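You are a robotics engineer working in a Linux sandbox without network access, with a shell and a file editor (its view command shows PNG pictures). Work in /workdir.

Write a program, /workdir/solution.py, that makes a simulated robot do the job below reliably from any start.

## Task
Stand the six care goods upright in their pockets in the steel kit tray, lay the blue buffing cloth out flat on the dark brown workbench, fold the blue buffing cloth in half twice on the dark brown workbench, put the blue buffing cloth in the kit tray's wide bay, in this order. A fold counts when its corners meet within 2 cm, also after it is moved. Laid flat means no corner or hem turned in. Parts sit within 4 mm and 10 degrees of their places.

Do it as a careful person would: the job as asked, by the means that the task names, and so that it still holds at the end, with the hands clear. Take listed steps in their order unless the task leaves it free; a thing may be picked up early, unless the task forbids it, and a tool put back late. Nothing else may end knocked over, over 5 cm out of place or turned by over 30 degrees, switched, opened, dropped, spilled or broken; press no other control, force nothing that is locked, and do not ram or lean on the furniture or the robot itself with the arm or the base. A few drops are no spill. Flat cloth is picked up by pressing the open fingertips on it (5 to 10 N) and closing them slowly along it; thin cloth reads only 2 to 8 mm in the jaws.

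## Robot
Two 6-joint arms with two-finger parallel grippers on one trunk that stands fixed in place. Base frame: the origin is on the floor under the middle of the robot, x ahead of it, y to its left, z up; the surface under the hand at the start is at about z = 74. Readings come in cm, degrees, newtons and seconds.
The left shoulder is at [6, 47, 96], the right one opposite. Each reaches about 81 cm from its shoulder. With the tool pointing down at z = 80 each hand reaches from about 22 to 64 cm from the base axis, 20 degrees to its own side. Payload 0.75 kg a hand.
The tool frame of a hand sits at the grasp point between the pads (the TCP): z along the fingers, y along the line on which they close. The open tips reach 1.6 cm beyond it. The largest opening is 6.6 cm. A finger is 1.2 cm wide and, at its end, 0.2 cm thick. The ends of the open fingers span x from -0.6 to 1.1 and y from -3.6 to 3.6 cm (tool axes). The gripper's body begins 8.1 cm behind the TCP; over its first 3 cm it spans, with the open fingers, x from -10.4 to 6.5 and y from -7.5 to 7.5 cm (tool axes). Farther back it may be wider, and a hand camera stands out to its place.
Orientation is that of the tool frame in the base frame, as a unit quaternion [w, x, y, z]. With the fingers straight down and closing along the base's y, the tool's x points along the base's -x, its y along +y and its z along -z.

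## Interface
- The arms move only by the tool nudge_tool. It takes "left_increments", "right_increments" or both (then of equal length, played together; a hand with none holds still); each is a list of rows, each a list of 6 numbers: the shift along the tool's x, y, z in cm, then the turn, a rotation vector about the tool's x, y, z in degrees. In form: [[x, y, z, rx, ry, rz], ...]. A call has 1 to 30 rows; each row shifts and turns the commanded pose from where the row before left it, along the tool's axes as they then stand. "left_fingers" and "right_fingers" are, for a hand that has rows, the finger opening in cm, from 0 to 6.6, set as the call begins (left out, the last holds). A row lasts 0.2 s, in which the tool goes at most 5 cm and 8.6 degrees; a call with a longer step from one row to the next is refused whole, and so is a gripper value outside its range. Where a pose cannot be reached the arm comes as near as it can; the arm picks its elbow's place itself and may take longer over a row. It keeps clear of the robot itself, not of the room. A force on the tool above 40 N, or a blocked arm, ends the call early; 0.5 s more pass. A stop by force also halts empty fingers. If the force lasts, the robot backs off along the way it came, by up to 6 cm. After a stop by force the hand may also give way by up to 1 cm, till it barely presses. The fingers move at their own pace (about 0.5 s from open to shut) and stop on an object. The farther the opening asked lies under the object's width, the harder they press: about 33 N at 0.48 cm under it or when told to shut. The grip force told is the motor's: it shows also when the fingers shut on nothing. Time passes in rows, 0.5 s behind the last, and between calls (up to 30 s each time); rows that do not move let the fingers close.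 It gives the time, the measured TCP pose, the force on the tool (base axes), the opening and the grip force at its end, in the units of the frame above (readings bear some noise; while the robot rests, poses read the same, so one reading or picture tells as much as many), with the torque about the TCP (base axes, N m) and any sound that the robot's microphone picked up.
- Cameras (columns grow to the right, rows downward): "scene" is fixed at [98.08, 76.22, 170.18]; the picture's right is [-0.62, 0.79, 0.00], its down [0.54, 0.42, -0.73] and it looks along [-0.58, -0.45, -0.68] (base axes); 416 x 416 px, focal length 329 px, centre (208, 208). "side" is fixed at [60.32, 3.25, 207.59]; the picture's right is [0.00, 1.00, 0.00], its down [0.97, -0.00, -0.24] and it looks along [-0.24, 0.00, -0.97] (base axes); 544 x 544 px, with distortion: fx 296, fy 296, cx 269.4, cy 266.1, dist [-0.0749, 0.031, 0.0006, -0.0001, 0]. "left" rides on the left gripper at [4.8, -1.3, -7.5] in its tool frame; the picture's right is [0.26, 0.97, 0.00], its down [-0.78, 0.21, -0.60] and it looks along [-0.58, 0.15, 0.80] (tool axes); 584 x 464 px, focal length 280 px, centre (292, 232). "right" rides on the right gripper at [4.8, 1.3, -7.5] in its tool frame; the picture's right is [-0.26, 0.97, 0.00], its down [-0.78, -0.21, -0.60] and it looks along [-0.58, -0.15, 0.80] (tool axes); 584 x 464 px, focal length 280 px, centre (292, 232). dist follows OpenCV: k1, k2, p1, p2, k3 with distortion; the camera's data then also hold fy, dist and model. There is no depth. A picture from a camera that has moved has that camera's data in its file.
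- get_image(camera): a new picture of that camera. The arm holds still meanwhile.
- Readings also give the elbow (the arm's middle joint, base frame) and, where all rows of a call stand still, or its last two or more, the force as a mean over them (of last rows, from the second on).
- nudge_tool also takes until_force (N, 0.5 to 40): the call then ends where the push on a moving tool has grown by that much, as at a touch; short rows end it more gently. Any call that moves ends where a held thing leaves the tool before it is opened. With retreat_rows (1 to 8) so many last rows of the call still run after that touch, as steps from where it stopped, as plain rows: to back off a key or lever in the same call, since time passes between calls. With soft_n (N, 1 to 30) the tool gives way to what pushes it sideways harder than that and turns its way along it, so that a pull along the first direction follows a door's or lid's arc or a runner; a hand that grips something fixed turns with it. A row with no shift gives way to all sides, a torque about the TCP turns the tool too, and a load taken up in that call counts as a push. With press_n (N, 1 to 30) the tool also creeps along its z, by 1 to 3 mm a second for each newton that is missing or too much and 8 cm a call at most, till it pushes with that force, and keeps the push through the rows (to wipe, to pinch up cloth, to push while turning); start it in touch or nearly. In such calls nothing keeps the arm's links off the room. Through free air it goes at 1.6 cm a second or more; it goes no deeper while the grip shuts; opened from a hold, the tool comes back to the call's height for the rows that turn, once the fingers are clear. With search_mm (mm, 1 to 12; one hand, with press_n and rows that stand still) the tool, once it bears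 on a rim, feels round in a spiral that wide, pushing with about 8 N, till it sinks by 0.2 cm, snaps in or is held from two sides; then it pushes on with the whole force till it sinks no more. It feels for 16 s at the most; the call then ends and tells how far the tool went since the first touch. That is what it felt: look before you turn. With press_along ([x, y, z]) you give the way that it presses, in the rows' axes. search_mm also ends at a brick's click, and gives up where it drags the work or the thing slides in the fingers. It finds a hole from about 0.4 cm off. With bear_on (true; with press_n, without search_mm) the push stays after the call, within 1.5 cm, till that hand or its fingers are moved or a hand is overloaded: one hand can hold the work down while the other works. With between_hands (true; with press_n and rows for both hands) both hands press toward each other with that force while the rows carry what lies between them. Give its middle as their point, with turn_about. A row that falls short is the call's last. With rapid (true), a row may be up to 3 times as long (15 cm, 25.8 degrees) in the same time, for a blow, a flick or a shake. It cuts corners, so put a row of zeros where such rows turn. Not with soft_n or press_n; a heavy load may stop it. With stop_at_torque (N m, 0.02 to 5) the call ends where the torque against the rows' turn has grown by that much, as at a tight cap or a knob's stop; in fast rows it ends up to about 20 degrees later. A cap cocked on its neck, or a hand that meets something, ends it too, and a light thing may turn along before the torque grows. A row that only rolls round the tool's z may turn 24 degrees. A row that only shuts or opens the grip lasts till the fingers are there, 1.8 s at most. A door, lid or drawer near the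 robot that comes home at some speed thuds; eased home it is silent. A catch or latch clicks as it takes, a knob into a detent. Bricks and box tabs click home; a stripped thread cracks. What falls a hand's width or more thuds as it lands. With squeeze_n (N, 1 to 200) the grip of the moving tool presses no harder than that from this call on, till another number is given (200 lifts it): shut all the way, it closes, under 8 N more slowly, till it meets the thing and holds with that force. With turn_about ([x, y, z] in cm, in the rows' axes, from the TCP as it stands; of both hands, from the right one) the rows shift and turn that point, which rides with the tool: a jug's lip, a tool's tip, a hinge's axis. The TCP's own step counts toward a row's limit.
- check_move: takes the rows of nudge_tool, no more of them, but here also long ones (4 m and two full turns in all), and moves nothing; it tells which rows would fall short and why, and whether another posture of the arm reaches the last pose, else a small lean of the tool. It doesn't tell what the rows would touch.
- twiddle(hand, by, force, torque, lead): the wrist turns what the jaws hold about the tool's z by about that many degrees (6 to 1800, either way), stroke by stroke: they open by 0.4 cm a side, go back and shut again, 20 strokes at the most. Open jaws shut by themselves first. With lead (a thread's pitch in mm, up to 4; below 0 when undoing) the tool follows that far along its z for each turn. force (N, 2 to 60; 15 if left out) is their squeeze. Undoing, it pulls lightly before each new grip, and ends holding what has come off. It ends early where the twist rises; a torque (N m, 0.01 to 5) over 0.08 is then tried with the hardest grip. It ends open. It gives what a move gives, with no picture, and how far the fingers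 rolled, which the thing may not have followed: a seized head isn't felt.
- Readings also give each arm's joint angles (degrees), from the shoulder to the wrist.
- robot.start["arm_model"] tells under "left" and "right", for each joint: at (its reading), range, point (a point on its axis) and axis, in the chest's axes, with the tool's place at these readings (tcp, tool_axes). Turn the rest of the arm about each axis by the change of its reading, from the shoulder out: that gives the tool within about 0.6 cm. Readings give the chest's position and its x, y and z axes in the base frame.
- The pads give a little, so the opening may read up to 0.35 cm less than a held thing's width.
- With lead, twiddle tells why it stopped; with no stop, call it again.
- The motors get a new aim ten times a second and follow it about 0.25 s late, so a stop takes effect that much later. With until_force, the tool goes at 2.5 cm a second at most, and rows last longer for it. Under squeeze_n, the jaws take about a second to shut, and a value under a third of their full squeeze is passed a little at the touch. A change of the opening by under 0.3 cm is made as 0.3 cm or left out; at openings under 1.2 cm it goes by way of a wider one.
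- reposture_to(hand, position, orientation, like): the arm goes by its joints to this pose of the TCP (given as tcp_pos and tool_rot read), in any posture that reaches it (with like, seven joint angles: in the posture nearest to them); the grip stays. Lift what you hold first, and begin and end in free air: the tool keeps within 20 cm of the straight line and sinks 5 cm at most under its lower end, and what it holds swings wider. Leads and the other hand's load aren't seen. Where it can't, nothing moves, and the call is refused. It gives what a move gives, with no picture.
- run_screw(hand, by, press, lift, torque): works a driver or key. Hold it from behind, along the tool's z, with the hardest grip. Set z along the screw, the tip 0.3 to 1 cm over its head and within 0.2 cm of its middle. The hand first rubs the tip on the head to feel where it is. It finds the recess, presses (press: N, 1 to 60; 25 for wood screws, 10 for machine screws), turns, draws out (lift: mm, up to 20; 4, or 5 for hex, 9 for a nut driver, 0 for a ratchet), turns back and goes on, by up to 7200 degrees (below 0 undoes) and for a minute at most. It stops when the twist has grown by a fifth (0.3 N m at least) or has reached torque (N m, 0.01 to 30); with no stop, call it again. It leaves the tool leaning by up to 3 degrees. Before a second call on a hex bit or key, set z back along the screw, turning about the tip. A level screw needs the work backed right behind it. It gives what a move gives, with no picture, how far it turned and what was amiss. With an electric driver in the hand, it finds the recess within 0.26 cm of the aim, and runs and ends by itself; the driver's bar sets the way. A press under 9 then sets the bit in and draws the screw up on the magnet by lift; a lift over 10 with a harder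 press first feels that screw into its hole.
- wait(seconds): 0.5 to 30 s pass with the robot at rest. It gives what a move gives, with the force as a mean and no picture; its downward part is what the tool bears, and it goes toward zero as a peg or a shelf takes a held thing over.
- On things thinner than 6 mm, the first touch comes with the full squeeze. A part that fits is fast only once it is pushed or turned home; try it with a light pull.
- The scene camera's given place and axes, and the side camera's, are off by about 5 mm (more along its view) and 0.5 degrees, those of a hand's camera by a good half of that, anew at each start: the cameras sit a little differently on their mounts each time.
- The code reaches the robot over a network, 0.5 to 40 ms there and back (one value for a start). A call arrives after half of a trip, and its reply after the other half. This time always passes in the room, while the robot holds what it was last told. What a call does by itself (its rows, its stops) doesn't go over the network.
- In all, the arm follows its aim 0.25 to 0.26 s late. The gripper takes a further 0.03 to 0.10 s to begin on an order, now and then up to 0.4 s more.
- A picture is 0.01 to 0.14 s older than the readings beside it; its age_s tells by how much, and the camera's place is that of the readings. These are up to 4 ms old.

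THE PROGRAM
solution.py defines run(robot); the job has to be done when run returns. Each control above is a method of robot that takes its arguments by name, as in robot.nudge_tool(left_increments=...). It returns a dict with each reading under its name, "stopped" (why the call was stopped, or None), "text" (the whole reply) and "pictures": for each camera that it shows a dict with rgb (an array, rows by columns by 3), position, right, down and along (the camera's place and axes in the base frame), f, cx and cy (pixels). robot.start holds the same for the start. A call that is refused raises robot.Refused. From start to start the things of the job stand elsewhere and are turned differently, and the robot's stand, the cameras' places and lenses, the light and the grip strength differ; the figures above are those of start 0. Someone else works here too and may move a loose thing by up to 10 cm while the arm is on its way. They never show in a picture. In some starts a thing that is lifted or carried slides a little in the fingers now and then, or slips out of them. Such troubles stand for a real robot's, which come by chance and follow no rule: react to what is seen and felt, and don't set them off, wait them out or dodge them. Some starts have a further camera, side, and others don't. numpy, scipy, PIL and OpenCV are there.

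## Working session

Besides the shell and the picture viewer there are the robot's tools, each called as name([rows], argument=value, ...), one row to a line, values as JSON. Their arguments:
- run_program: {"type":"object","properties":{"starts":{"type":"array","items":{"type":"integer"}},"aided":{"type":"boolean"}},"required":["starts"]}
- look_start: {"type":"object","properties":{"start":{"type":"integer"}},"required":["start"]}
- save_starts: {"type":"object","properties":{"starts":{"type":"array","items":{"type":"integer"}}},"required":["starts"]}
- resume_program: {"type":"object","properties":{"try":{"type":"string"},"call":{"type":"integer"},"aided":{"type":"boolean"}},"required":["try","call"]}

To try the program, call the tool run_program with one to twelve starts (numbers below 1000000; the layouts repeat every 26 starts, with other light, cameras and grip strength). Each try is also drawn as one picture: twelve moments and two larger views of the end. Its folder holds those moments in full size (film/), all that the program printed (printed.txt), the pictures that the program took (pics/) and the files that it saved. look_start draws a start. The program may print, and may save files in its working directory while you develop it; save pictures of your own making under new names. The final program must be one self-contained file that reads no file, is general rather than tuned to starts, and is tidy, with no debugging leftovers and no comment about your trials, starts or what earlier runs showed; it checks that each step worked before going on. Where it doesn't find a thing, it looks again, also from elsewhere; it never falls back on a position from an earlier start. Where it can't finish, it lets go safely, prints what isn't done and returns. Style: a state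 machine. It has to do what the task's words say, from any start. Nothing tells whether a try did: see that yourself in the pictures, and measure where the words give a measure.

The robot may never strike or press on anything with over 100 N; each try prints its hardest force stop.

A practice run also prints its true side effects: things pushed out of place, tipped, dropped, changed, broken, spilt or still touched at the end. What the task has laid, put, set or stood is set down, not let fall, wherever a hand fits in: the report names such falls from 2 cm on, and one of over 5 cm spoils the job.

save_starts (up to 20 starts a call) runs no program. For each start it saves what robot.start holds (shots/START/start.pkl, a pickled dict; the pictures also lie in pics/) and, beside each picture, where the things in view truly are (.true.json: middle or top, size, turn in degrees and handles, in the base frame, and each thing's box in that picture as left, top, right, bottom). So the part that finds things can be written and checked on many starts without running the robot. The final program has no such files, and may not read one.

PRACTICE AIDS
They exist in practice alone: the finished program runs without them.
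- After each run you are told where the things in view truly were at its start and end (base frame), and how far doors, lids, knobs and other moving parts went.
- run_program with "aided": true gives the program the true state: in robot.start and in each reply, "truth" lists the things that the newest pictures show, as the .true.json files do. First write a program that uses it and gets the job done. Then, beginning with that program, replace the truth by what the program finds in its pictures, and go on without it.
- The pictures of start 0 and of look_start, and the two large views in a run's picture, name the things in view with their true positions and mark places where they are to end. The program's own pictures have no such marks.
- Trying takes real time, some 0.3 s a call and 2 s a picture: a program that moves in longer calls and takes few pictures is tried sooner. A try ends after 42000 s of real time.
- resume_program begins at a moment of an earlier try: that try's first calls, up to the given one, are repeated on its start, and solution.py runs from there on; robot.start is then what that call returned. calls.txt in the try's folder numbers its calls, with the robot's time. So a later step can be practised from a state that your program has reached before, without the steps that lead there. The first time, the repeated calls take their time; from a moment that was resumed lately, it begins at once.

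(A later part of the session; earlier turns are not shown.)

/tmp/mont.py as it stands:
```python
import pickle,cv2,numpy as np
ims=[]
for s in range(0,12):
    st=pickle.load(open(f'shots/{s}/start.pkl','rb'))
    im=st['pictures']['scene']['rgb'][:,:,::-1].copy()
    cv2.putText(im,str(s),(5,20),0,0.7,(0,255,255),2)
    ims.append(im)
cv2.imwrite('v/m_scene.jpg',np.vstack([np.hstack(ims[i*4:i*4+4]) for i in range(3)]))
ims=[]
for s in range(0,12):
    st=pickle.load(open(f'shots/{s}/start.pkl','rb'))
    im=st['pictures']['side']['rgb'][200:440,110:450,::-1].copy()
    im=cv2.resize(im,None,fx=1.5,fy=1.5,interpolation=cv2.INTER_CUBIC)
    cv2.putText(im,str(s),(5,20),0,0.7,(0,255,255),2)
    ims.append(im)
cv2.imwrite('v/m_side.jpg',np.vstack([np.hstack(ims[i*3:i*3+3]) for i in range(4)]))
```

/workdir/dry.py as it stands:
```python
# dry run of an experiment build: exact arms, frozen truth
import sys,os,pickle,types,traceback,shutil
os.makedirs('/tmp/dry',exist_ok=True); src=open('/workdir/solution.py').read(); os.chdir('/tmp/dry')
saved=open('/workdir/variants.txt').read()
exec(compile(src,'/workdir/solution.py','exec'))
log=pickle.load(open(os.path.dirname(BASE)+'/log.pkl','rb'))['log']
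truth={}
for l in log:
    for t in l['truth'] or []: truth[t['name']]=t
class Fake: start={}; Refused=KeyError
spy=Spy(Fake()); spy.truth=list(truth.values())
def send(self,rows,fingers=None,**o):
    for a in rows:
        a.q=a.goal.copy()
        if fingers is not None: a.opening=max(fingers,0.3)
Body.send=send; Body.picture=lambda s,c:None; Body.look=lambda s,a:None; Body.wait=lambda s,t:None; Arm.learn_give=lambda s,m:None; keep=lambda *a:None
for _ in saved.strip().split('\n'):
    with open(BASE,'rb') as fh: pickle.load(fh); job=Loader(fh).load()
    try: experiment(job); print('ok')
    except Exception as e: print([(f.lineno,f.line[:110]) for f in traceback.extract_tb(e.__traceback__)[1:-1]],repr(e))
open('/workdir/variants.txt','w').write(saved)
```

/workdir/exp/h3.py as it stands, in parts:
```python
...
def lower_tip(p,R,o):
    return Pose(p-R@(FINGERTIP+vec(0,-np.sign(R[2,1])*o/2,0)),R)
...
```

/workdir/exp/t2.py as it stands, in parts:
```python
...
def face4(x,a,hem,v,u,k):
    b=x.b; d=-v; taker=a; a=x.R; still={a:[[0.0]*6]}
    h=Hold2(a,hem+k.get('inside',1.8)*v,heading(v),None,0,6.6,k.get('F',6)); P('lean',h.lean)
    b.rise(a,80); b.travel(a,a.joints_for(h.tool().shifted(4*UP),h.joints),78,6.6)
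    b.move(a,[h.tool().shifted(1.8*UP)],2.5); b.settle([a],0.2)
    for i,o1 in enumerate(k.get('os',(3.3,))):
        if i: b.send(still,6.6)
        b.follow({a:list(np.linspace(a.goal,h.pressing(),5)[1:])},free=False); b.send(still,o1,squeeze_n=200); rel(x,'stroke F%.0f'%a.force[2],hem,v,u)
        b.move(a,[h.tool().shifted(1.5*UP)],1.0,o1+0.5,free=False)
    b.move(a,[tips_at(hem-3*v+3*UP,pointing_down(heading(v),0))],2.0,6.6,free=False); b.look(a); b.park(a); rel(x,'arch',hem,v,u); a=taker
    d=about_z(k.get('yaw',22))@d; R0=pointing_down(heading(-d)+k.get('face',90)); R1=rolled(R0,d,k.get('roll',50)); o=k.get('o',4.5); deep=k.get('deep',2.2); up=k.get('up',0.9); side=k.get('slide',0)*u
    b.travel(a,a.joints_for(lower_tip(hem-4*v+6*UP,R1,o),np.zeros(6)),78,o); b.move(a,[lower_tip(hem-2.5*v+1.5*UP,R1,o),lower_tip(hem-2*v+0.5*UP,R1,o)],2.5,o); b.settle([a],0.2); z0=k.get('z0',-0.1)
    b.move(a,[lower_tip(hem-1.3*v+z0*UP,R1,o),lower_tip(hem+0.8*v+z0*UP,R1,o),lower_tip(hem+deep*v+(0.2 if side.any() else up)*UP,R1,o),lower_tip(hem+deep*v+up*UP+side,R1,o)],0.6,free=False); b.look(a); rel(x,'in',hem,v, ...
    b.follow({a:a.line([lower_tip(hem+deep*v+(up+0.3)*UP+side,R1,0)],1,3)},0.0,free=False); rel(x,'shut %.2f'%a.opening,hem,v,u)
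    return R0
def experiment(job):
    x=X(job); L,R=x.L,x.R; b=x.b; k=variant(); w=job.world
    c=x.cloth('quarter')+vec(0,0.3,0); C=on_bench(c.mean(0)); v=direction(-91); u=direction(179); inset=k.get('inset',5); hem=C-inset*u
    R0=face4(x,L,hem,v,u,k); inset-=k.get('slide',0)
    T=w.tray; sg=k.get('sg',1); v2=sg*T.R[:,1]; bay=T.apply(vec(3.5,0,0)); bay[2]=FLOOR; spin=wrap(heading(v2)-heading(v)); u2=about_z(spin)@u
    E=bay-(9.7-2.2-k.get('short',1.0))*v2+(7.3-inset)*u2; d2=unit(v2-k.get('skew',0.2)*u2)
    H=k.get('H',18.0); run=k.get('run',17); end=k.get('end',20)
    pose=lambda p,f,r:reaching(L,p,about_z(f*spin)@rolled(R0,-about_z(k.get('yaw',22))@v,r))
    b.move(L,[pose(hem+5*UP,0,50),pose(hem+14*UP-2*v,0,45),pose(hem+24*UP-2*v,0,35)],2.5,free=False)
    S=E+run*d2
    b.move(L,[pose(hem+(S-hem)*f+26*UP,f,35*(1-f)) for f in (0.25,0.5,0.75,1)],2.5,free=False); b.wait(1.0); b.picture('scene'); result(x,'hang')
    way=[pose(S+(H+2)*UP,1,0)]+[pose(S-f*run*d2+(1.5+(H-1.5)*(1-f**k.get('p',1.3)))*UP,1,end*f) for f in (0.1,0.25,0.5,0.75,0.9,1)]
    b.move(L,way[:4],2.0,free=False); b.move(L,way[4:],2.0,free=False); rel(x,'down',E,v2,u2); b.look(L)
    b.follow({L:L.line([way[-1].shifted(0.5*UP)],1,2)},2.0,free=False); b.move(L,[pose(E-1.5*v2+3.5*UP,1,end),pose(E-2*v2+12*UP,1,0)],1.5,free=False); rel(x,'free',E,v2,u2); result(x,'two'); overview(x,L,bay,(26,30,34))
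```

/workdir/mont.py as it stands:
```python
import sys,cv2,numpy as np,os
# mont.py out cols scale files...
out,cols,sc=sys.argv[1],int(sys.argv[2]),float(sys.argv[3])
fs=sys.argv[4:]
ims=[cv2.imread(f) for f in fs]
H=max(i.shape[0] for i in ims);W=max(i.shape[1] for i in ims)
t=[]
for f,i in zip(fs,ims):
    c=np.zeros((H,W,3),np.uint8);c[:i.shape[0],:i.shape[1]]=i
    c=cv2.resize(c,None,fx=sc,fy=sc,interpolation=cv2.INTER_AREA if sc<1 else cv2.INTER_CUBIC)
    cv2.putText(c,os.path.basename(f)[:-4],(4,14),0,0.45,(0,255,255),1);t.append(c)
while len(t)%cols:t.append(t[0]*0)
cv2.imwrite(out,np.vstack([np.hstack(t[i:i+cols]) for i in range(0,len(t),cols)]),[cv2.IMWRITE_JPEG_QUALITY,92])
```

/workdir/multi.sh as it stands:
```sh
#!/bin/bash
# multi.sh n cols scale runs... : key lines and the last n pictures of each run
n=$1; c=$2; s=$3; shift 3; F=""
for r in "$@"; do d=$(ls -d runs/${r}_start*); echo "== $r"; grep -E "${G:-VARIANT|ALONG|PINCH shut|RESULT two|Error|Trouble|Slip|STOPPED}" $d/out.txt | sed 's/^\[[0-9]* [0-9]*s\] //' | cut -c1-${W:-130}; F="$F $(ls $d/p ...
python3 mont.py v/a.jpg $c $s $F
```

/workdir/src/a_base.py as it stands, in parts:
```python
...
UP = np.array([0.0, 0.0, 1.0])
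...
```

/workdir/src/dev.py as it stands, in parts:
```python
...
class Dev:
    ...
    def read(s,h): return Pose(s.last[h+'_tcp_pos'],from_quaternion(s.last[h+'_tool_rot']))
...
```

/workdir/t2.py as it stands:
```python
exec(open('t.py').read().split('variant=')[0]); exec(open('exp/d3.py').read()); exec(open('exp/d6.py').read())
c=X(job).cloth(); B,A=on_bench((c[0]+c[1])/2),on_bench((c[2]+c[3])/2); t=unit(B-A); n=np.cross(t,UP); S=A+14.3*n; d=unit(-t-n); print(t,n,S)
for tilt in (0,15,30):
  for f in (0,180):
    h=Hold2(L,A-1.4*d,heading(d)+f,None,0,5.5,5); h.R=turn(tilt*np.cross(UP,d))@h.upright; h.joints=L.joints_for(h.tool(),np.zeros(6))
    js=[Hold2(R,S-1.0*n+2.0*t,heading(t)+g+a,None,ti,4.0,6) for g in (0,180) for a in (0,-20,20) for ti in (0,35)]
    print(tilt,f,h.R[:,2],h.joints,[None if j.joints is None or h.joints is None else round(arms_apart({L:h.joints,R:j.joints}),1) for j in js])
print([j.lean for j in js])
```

View /workdir/v/a.jpg

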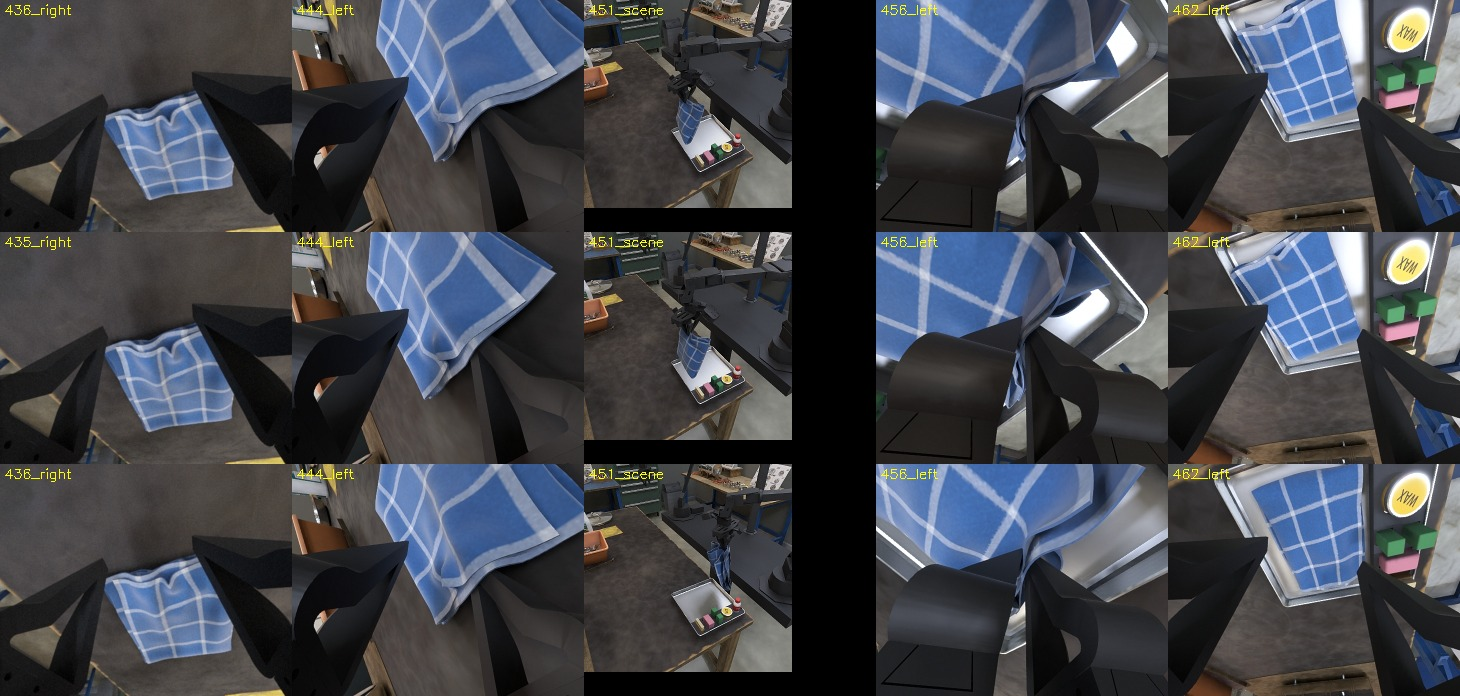

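```bash
cd /workdir; python3 - <<'E'
s=open('/workdir/exp/t2.py').read()
s=s.replace("lower_tip(hem+deep*v+(0.2 if side.any() else up)*UP,R1,o),lower_tip(hem+deep*v+up*UP+side,R1,o)]","lower_tip(hem+1.5*v+0.2*UP+0.7*side,R1,o),lower_tip(hem+deep*v+up*UP+side,R1,o)]")
s=s.replace("(7.3-inset)*u2","(7.3-inset+k.get('ac',-1))*u2").replace("k.get('skew',0.2)","k.get('skew',0.25)").replace("k.get('end',20)","k.get('end',0)")
open('/workdir/exp/t2.py','w').write(s)
E
cat > variants.txt <<'E'
inset=3.5
inset=4.5,slide=2.5
inset=4.5,slide=2.5,sg=-1,end=10
inset=2.8
E
./mk.sh src/[a-h]_*.py src/dev2.py exp/cx.py exp/d3.py exp/d6.py exp/d8.py exp/h3.py exp/t2.py; python3 dry.py
```

```text
ok
ok
ok
[(2606, "R0=face4(x,L,hem,v,u,k); inset-=k.get('slide',0)"), (2599, 'b.travel(a,a.joints_for(lower_tip(hem-4*v+6*UP,R1,o),np.zeros(6)),78,o); b.move(a,[lower_tip(hem-2.5*v+1.5*UP,')] Trouble('the left hand cannot go there')
```

resume_program(try="107_start1", call=379, aided=true)

```text
start 1: the program ran to its end; ended at 552 s after 39 calls; force stops 0; side effects: none; picture: runs/115_start1/film.png
truly, at the start (base frame, cm): steel kit tray middle [37.1, 32.0, 75.4], turned -91.0 degrees; polish bottle middle [59.5, 35.2, 78.4], turned -171.0 degrees; wax jar middle [62.9, 8.6, 76.0], turned -174.0 degrees; buffing bar middle [72.6, 32.4, 77.1], turned -46.0 degrees; buffing bar middle [60.2, 19.6, 77.1], turned 83.0 degrees; scouring block middle [75.7, 38.5, 76.3], turned 22.0 degrees; hand brush middle [60.2, 27.6, 76.5], turned -128.0 degrees; blue buffing cloth middle [47.2, -7.3, 76.7], its own corners [[48.4, -13.6, 74.2], [57.3, -13.3, 74.1], [50.3, -12.5, 79.3], [38.9, 1.7, 74.1]], 17% lying open; dark brown workbench top [60.0, -30.5, 74.0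], turned -90.0 degrees; kit tray's wide bay top [37.0, 28.5, 74.4], turned -91.0 degrees
truly, at the end (base frame, cm): steel kit tray middle [37.2, 31.9, 75.4], turned -92.0 degrees; polish bottle middle [28.0, 41.8, 78.8], turned -169.0 degrees; wax jar middle [33.4, 41.6, 76.4], turned -125.0 degrees; buffing bar middle [38.8, 43.3, 77.5], turned -92.0 degrees; buffing bar middle [38.7, 39.5, 77.5], turned 89.0 degrees; scouring block middle [42.9, 41.4, 76.7], turned 88.0 degrees; hand brush middle [47.3, 41.2, 76.9], turned -92.0 degrees; blue buffing cloth middle [37.5, 28.2, 75.6], its own corners [[27.5, 21.5, 76.8], [27.9, 22.5, 74.6], [27.7, 27.0, 74.7], [39.3, 23.8, 74.8]], 23% lying open; dark brown workbench top [60.0, -30.5, 74.0], turned -90.0 degrees; kit tray's wide bay top [37.1, 28.4, 74.4], turned -92.0 degrees
```

resume_program(try="107_start1", call=379, aided=true)

```text
start 1: the program ran to its end; ended at 551 s after 36 calls; force stops 0; side effects: none; picture: runs/116_start1/film.png
truly, at the start (base frame, cm): steel kit tray middle [37.1, 32.0, 75.4], turned -91.0 degrees; polish bottle middle [59.5, 35.2, 78.4], turned -171.0 degrees; wax jar middle [62.9, 8.6, 76.0], turned -174.0 degrees; buffing bar middle [72.6, 32.4, 77.1], turned -46.0 degrees; buffing bar middle [60.2, 19.6, 77.1], turned 83.0 degrees; scouring block middle [75.7, 38.5, 76.3], turned 22.0 degrees; hand brush middle [60.2, 27.6, 76.5], turned -128.0 degrees; blue buffing cloth middle [47.2, -7.3, 76.7], its own corners [[48.4, -13.6, 74.2], [57.3, -13.3, 74.1], [50.3, -12.5, 79.3], [38.9, 1.7, 74.1]], 17% lying open; dark brown workbench top [60.0, -30.5, 74.0], turned -90.0 degrees; kit tray's wide bay top [37.0, 28.5, 74.4], turned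 -91.0 degrees
truly, at the end (base frame, cm): steel kit tray middle [37.2, 31.9, 75.4], turned -92.0 degrees; polish bottle middle [28.0, 41.8, 78.8], turned -169.0 degrees; wax jar middle [33.4, 41.6, 76.4], turned -125.0 degrees; buffing bar middle [38.8, 43.3, 77.5], turned -92.0 degrees; buffing bar middle [38.7, 39.5, 77.5], turned 89.0 degrees; scouring block middle [42.9, 41.4, 76.7], turned 88.0 degrees; hand brush middle [47.3, 41.2, 76.9], turned -92.0 degrees; blue buffing cloth middle [37.5, 26.7, 75.4], its own corners [[27.9, 20.3, 75.2], [27.7, 19.2, 75.5], [26.8, 19.4, 74.5], [36.8, 32.2, 74.5]], 25% lying open; dark brown workbench top [60.0, -30.5, 74.0], turned -90.0 degrees; kit tray's wide bay top [37.1, 28.4, 74.4], turned -92.0 degrees
```

resume_program(try="107_start1", call=379, aided=true)

```text
start 1: the program ran to its end; ended at 551 s after 39 calls; force stops 0; side effects: none; picture: runs/117_start1/film.png
truly, at the start (base frame, cm): steel kit tray middle [37.1, 32.0, 75.4], turned -91.0 degrees; polish bottle middle [59.5, 35.2, 78.4], turned -171.0 degrees; wax jar middle [62.9, 8.6, 76.0], turned -174.0 degrees; buffing bar middle [72.6, 32.4, 77.1], turned -46.0 degrees; buffing bar middle [60.2, 19.6, 77.1], turned 83.0 degrees; scouring block middle [75.7, 38.5, 76.3], turned 22.0 degrees; hand brush middle [60.2, 27.6, 76.5], turned -128.0 degrees; blue buffing cloth middle [47.2, -7.3, 76.7], its own corners [[48.4, -13.6, 74.2], [57.3, -13.3, 74.1], [50.3, -12.5, 79.3], [38.9, 1.7, 74.1]], 17% lying open; dark brown workbench top [60.0, -30.5, 74.0], turned -90.0 degrees; kit tray's wide bay top [37.0, 28.5, 74.4], turned -91.0 degrees
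truly, at the end (base frame, cm): steel kit tray middle [37.2, 31.9, 75.4], turned -92.0 degrees; polish bottle middle [28.0, 41.8, 78.8], turned -169.0 degrees; wax jar middle [33.4, 41.6, 76.4], turned -125.0 degrees; buffing bar middle [38.8, 43.3, 77.5], turned -92.0 degrees; buffing bar middle [38.7, 39.5, 77.5], turned 89.0 degrees; scouring block middle [42.9, 41.4, 76.7], turned 88.0 degrees; hand brush middle [47.3, 41.2, 76.9], turned -92.0 degrees; blue buffing cloth middle [36.1, 29.7, 75.4], its own corners [[45.8, 36.9, 75.4], [45.9, 37.7, 76.0], [45.6, 37.7, 75.3], [33.2, 22.8, 74.5]], 25% lying open; dark brown workbench top [60.0, -30.5, 74.0], turned -90.0 degrees; kit tray's wide bay top [37.1, 28.4, 74.4], turned -92.0 degrees
```

resume_program(try="107_start1", call=379, aided=true)

```text
start 1: the program ran to its end; ended at 523 s after 14 calls; force stops 0; side effects: none; picture: runs/118_start1/film.png
truly, at the start (base frame, cm): steel kit tray middle [37.1, 32.0, 75.4], turned -91.0 degrees; polish bottle middle [59.5, 35.2, 78.4], turned -171.0 degrees; wax jar middle [62.9, 8.6, 76.0], turned -174.0 degrees; buffing bar middle [72.6, 32.4, 77.1], turned -46.0 degrees; buffing bar middle [60.2, 19.6, 77.1], turned 83.0 degrees; scouring block middle [75.7, 38.5, 76.3], turned 22.0 degrees; hand brush middle [60.2, 27.6, 76.5], turned -128.0 degrees; blue buffing cloth middle [47.2, -7.3, 76.7], its own corners [[48.4, -13.6, 74.2], [57.3, -13.3, 74.1], [50.3, -12.5, 79.3], [38.9, 1.7, 74.1]], 17% lying open; dark brown workbench top [60.0, -30.5, 74.0], turned -90.0 degrees; kit tray's wide bay top [37.0, 28.5, 74.4], turned -91.0 degrees
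truly, at the end (base frame, cm): steel kit tray middle [37.2, 31.9, 75.4], turned -92.0 degrees; polish bottle middle [28.0, 41.8, 78.8], turned -169.0 degrees; wax jar middle [33.4, 41.6, 76.4], turned -125.0 degrees; buffing bar middle [38.8, 43.3, 77.5], turned -92.0 degrees; buffing bar middle [38.7, 39.5, 77.5], turned 89.0 degrees; scouring block middle [42.9, 41.4, 76.7], turned 88.0 degrees; hand brush middle [47.3, 41.2, 76.9], turned -92.0 degrees; blue buffing cloth middle [41.3, -23.8, 74.5], its own corners [[35.9, -14.7, 75.1], [35.4, -14.2, 74.5], [33.9, -15.0, 74.2], [34.3, -15.0, 74.1]], 26% lying open; dark brown workbench top [60.0, -30.5, 74.0], turned -90.0 degrees; kit tray's wide bay top [37.1, 28.4, 74.4], turned -92.0 degrees; washer middle [70.8, -34.7, 76.0], turned -90.0 degrees; sleeve nut middle [72.8, -32.5, 76.3], turned 36.0 degrees; sleeve nut middle [74.6, -31.7, 76.4], turned -83.0 degrees; washer middle [73.0, -36.3, 76.8], turned -90.0 degrees; sleeve nut middle [76.8, -30.6, 76.3], turned -16.0 degrees; wide washer middle [75.7, -33.0, 76.0], turned 131.0 degrees
EXC
```

```bash
cd /workdir && G='VARIANT|ALONG (shut|down|free)|RESULT|Error|Trouble:|Slip|STOPPED' ./multi.sh 4 8 0.33 115 116 117 118
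```

```text
== 115
VARIANT inset=3.5
ALONG shut 0.32 [0.8 0.6 0.6 0.7] across [4.3 5.3 4.6 5.4] z [3.2 2.5 0.4 0.1] top 77.2
RESULT hang [ 1.5  4.1  4.1 21.2 22.9 23.3]
ALONG down [-0.6 -2.4 -0.9  8.9] across [ 2.8  2.2 -1.4  1.7] z [5.1 2.6 2.1 0.8] top 79.1
ALONG free [-2.8 -2.4 -2.8  8.9] across [ 4.5  3.4 -1.   1.7] z [2.8 0.6 0.7 0.8] top 77.5
RESULT two [ 2.4  4.5  5.9 11.5 12.  12.2]
== 116
VARIANT inset=4.5,slide=2.5
ALONG shut 0.31 [1.8 1.9 2.  2.1] across [6.5 7.5 7.7 6.9] z [2.5 2.6 0.9 0.6] top 76.9
RESULT hang [ 1.2  2.2  2.3 25.6 25.6 26.1]
ALONG down [ 0.9  1.5 -0.6  6.1] across [ 3.2  4.4  4.5 -8.1] z [4.2 4.2 3.6 0.5] top 78.2
ALONG free [-2.3 -2.5 -3.4  6.1] across [ 4.1  5.3  5.1 -8.1] z [1.2 1.5 0.5 0.5] top 77.7
RESULT two [ 1.2  1.4  1.6 14.9 15.9 16.2]
== 117
VARIANT inset=4.5,slide=2.5,sg=-1,end=10
ALONG shut 0.32 [1.8 2.  2.1 2. ] across [6.6 7.6 7.6 7.2] z [2.3 2.3 0.6 0.1] top 76.8
RESULT hang [ 0.9  1.7  1.9 25.5 25.8 26.4]
ALONG down [-0.1 -0.6 -1.2 10. ] across [  3.8   4.7   4.4 -10. ] z [4.  4.  2.7 0.5] top 78.0
ALONG free [-1.9 -2.  -1.7 10.1] across [  4.5   5.3   5.3 -10. ] z [1.4 2.  1.3 0.5] top 77.5
RESULT two [ 0.8  0.8  1.  18.9 19.4 19.6]
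== 118
VARIANT inset=2.8
<run_path>.Trouble: the left hand cannot go there
```

View /workdir/v/a.jpg

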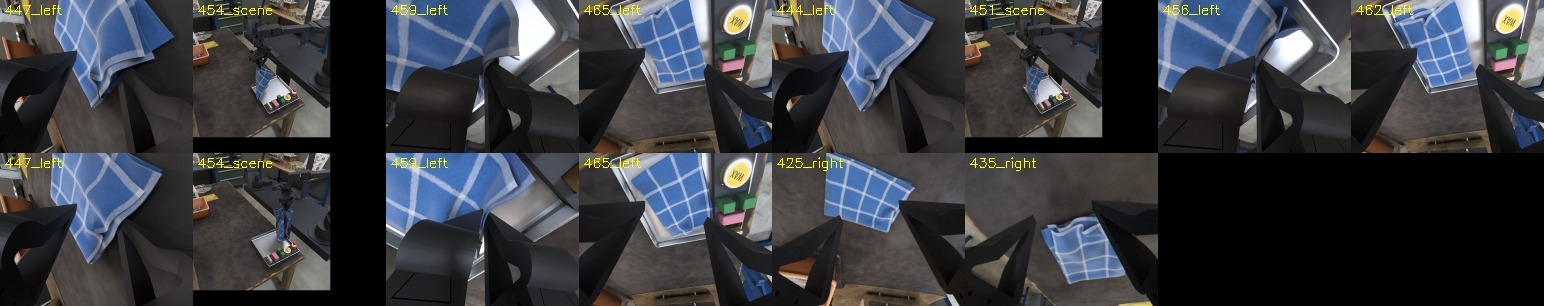

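```bash
cd /workdir && ls && wc -l src/*.py exp/*.py && cat mk.sh && cat src/a_base.py
```

```text
an.py
bak
ck
dry.py
exp
fit1.pkl
fit1.py
fit2.pkl
fit2.py
fit3.py
fit4.py
lay.py
look.sh
mk.sh
mkstate.py
mont.py
multi.sh
off.py
pdiag.py
pics
plan_test.py
runs
shots
show.sh
sidecrop.py
sm.sh
solution.py
src
start0
t.py
t1.py
t2.py
two.py
v
variants.txt
z.py
   181 src/a_base.py
   192 src/b_cam.py
   367 src/c_arm.py
   289 src/d_tray.py
    36 src/dev.py
    86 src/dev2.py
   224 src/e_goods.py
   315 src/f_plan.py
   219 src/g_hold.py
   382 src/h_job.py
    19 exp/c1.py
    10 exp/c2.py
    25 exp/c3.py
    50 exp/c4.py
    24 exp/c5.py
    84 exp/c6.py
    60 exp/c7.py
    38 exp/c8.py
    62 exp/c9.py
   178 exp/cx.py
    25 exp/d1.py
    55 exp/d2.py
    45 exp/d3.py
    18 exp/d4.py
    34 exp/d5.py
    51 exp/d6.py
    33 exp/d7.py
    23 exp/d8.py
    26 exp/d9.py
    31 exp/e2.py
    29 exp/e3.py
    34 exp/e4.py
    22 exp/e5.py
    49 exp/e6.py
    36 exp/e7.py
    37 exp/e8.py
    37 exp/e9.py
    41 exp/f1.py
    14 exp/f2.py
     9 exp/f3.py
    20 exp/f4.py
    22 exp/f5.py
    13 exp/f6.py
    26 exp/f7.py
    24 exp/f8.py
    22 exp/f9.py
     1 exp/g1.py
    12 exp/h1.py
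    23 exp/h2.py
    34 exp/h3.py
    20 exp/k1.py
    17 exp/t1.py
    30 exp/t2.py
  3754 total
#!/bin/bash
cat "$@" > solution.py; python3 -c "import ast;ast.parse(open('solution.py').read())"
import collections
import copy
import functools
import itertools

import cv2
import numpy as np
from scipy import ndimage, optimize, spatial
from scipy.spatial.transform import Rotation

UP = np.array([0.0, 0.0, 1.0])
BENCH = 74.0
TIP = 1.6
OPEN = 6.6


# ---------------------------------------------------------------- geometry

def vec(*values):
    return np.array(values, float)


def unit(v):
    v = np.asarray(v, float)
    return v / max(np.linalg.norm(v), 1e-9)


def norm(v):
    return float(np.linalg.norm(v))


def wrap(angle, period=360.0):
    return (angle + period / 2) % period - period / 2


def heading(v):
    return float(np.degrees(np.arctan2(v[1], v[0])))


def direction(angle):
    return vec(np.cos(np.radians(angle)), np.sin(np.radians(angle)), 0.0)


def turn(rotvec):
    """Rotation matrix of a rotation vector in degrees."""
    return cv2.Rodrigues(np.radians(np.asarray(rotvec, float)).reshape(3, 1))[0]


def turn_of(matrix):
    """Rotation vector in degrees of a rotation matrix."""
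    return Rotation.from_matrix(matrix).as_rotvec(degrees=True)


def about_z(angle):
    return turn([0.0, 0.0, angle])


def from_quaternion(q):
    return Rotation.from_quat([q[1], q[2], q[3], q[0]]).as_matrix()


def to_quaternion(matrix):
    x, y, z, w = Rotation.from_matrix(matrix).as_quat()
    return [float(w), float(x), float(y), float(z)]


def pointing_down(yaw, lean=0.0, lean_to=None):
    """Tool axes with the camera facing `yaw`, the fingers leaning by `lean` toward heading `lean_to`."""
    toward = direction(yaw if lean_to is None else lean_to)
    return turn(lean * np.cross(toward, UP)) @ about_z(yaw) @ np.diag([-1.0, 1.0, -1.0])


class Pose:
    """A rigid frame: position p and axes R (columns)."""

    def __init__(self, p, R):
        self.p = np.array(p, float)
        self.R = np.array(R, float)

    def __matmul__(self, other):
        return Pose(self.p + self.R @ other.p, self.R @ other.R)

    def inverse(self):
        return Pose(-self.R.T @ self.p, self.R.T)

    def apply(self, points):
        return np.asarray(points, float) @ self.R.T + self.p

    def local(self, points):
        return (np.asarray(points, float) - self.p) @ self.R

    def shifted(self, shift):
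        return Pose(self.p + shift, self.R)

    def moved(self, twist):
        """Shifted by twist[:3] and turned about its origin by twist[3:], in the base's axes."""
        return Pose(self.p + twist[:3], turn(twist[3:]) @ self.R)

    def twist_to(self, other):
        return np.concatenate([other.p - self.p, turn_of(other.R @ self.R.T)])

    def toward(self, other, share):
        return self.moved(share * self.twist_to(other))


class Kinematics:
    """One arm's six joints, from the model that the robot gives."""

    def __init__(self, model, chest):
        used = [i for i, axis in enumerate(model["axis"]) if norm(axis) > 0.5]
        self.used = used
        self.at = np.array(model["at"])[used]
        self.limits = np.array(model["range"])[used]
        self.points = chest.apply(np.array(model["point"])[used])
        self.axes = np.array([unit(chest.R @ model["axis"][i]) for i in used])
        tool_axes = Rotation.from_matrix(np.array(model["tool_axes"]).T).as_matrix()
        self.tool = chest @ Pose(model["tcp"], tool_axes)
        self.shoulder = self.points[1]
        wrist = self.points[4] + self.axes[4] * ((self.points[5] - self.points[4]) @ self.axes[4])
        self.wrist = self.tool.local(wrist)
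        self.upper, self.fore = self.points[2] - self.shoulder, wrist - self.points[2]

    def chain(self, q):
        """The tool's pose and each joint's point and axis at joint angles q."""
        R, p = np.eye(3), np.zeros(3)
        points, axes = np.empty((6, 3)), np.empty((6, 3))
        for i in range(6):
            points[i], axes[i] = R @ self.points[i] + p, R @ self.axes[i]
            step = turn(axes[i] * (q[i] - self.at[i]))
            R, p = step @ R, step @ (p - points[i]) + points[i]
        return Pose(p, R) @ self.tool, points, axes

    def forward(self, q):
        return self.chain(q)[0]

    def jacobian(self, q):
        """The tool's pose, and its shift (cm) and turn (degrees) for a degree of each joint."""
        tool, points, axes = self.chain(q)
        return tool, np.vstack([np.radians(np.cross(axes, tool.p - points)).T, axes.T])

    def inverse(self, pose, seed):
        """Joint angles near `seed` that reach `pose`, or None."""
        q = np.array(seed, float)
        for _ in range(40):
            tool, jacobian = self.jacobian(q)
            miss = tool.twist_to(pose)
            if np.abs(miss).max() < 0.002:
                return q
            step = np.linalg.solve(jacobian.T @ jacobian + 1e-5 * np.eye(6), jacobian.T @ miss)
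            q += step * min(1.0, 25.0 / np.abs(step).max())
        return None

    def posture(self, wrists):
        """The first three joints' angles, with the elbow up, for places of the wrist."""
        reach = wrists - self.shoulder
        upper, fore, length = norm(self.upper), norm(self.fore), np.linalg.norm(reach, axis=-1)
        climb = lambda v: np.degrees(np.arctan2(v[2], v[:2] @ unit(self.fore[:2])))
        angle = lambda cosine: np.degrees(np.arccos(np.clip(cosine, -1, 1)))
        swing = wrap(np.degrees(np.arctan2(reach[..., 1], reach[..., 0])) - heading(self.fore))
        rise = 90 - angle(reach[..., 2] / length)
        at_shoulder = angle((upper ** 2 + length ** 2 - fore ** 2) / (2 * upper * length))
        bend = angle((length ** 2 - upper ** 2 - fore ** 2) / (2 * upper * fore))
        return self.at[:3] + np.stack([swing * np.sign(self.axes[0][2]), climb(self.upper) - rise - at_shoulder,
                                       bend - climb(self.upper) + climb(self.fore)], -1)

    def solve(self, pose, seed):
        """Joint angles for `pose` with the elbow up and the wrist bent down, the roll nearest to the seed's."""
        reach = pose.apply(self.wrist) - self.shoulder
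        if not 12 < norm(reach) < norm(self.upper) + norm(self.fore) - 0.05:
            return None
        q = np.append(self.posture(pose.apply(self.wrist)), self.at[3:])
        q[3] = 0.0
        _, _, axes = self.chain(q)
        forward = axes[3] * np.sign(axes[3] @ reach)
        under = np.cross(axes[2], forward)
        fingers = pose.R[:, 2]
        q[3] = np.degrees(np.arctan2(fingers @ np.cross(axes[3], under), fingers @ under))
        q[4] = np.degrees(np.arccos(np.clip(fingers @ forward, -1, 1)))
        tool, _, axes = self.chain(q)
        q[5] = seed[5] + wrap(q[5] + turn_of(pose.R @ tool.R.T) @ axes[5] - seed[5])
        return self.inverse(pose, q)
```

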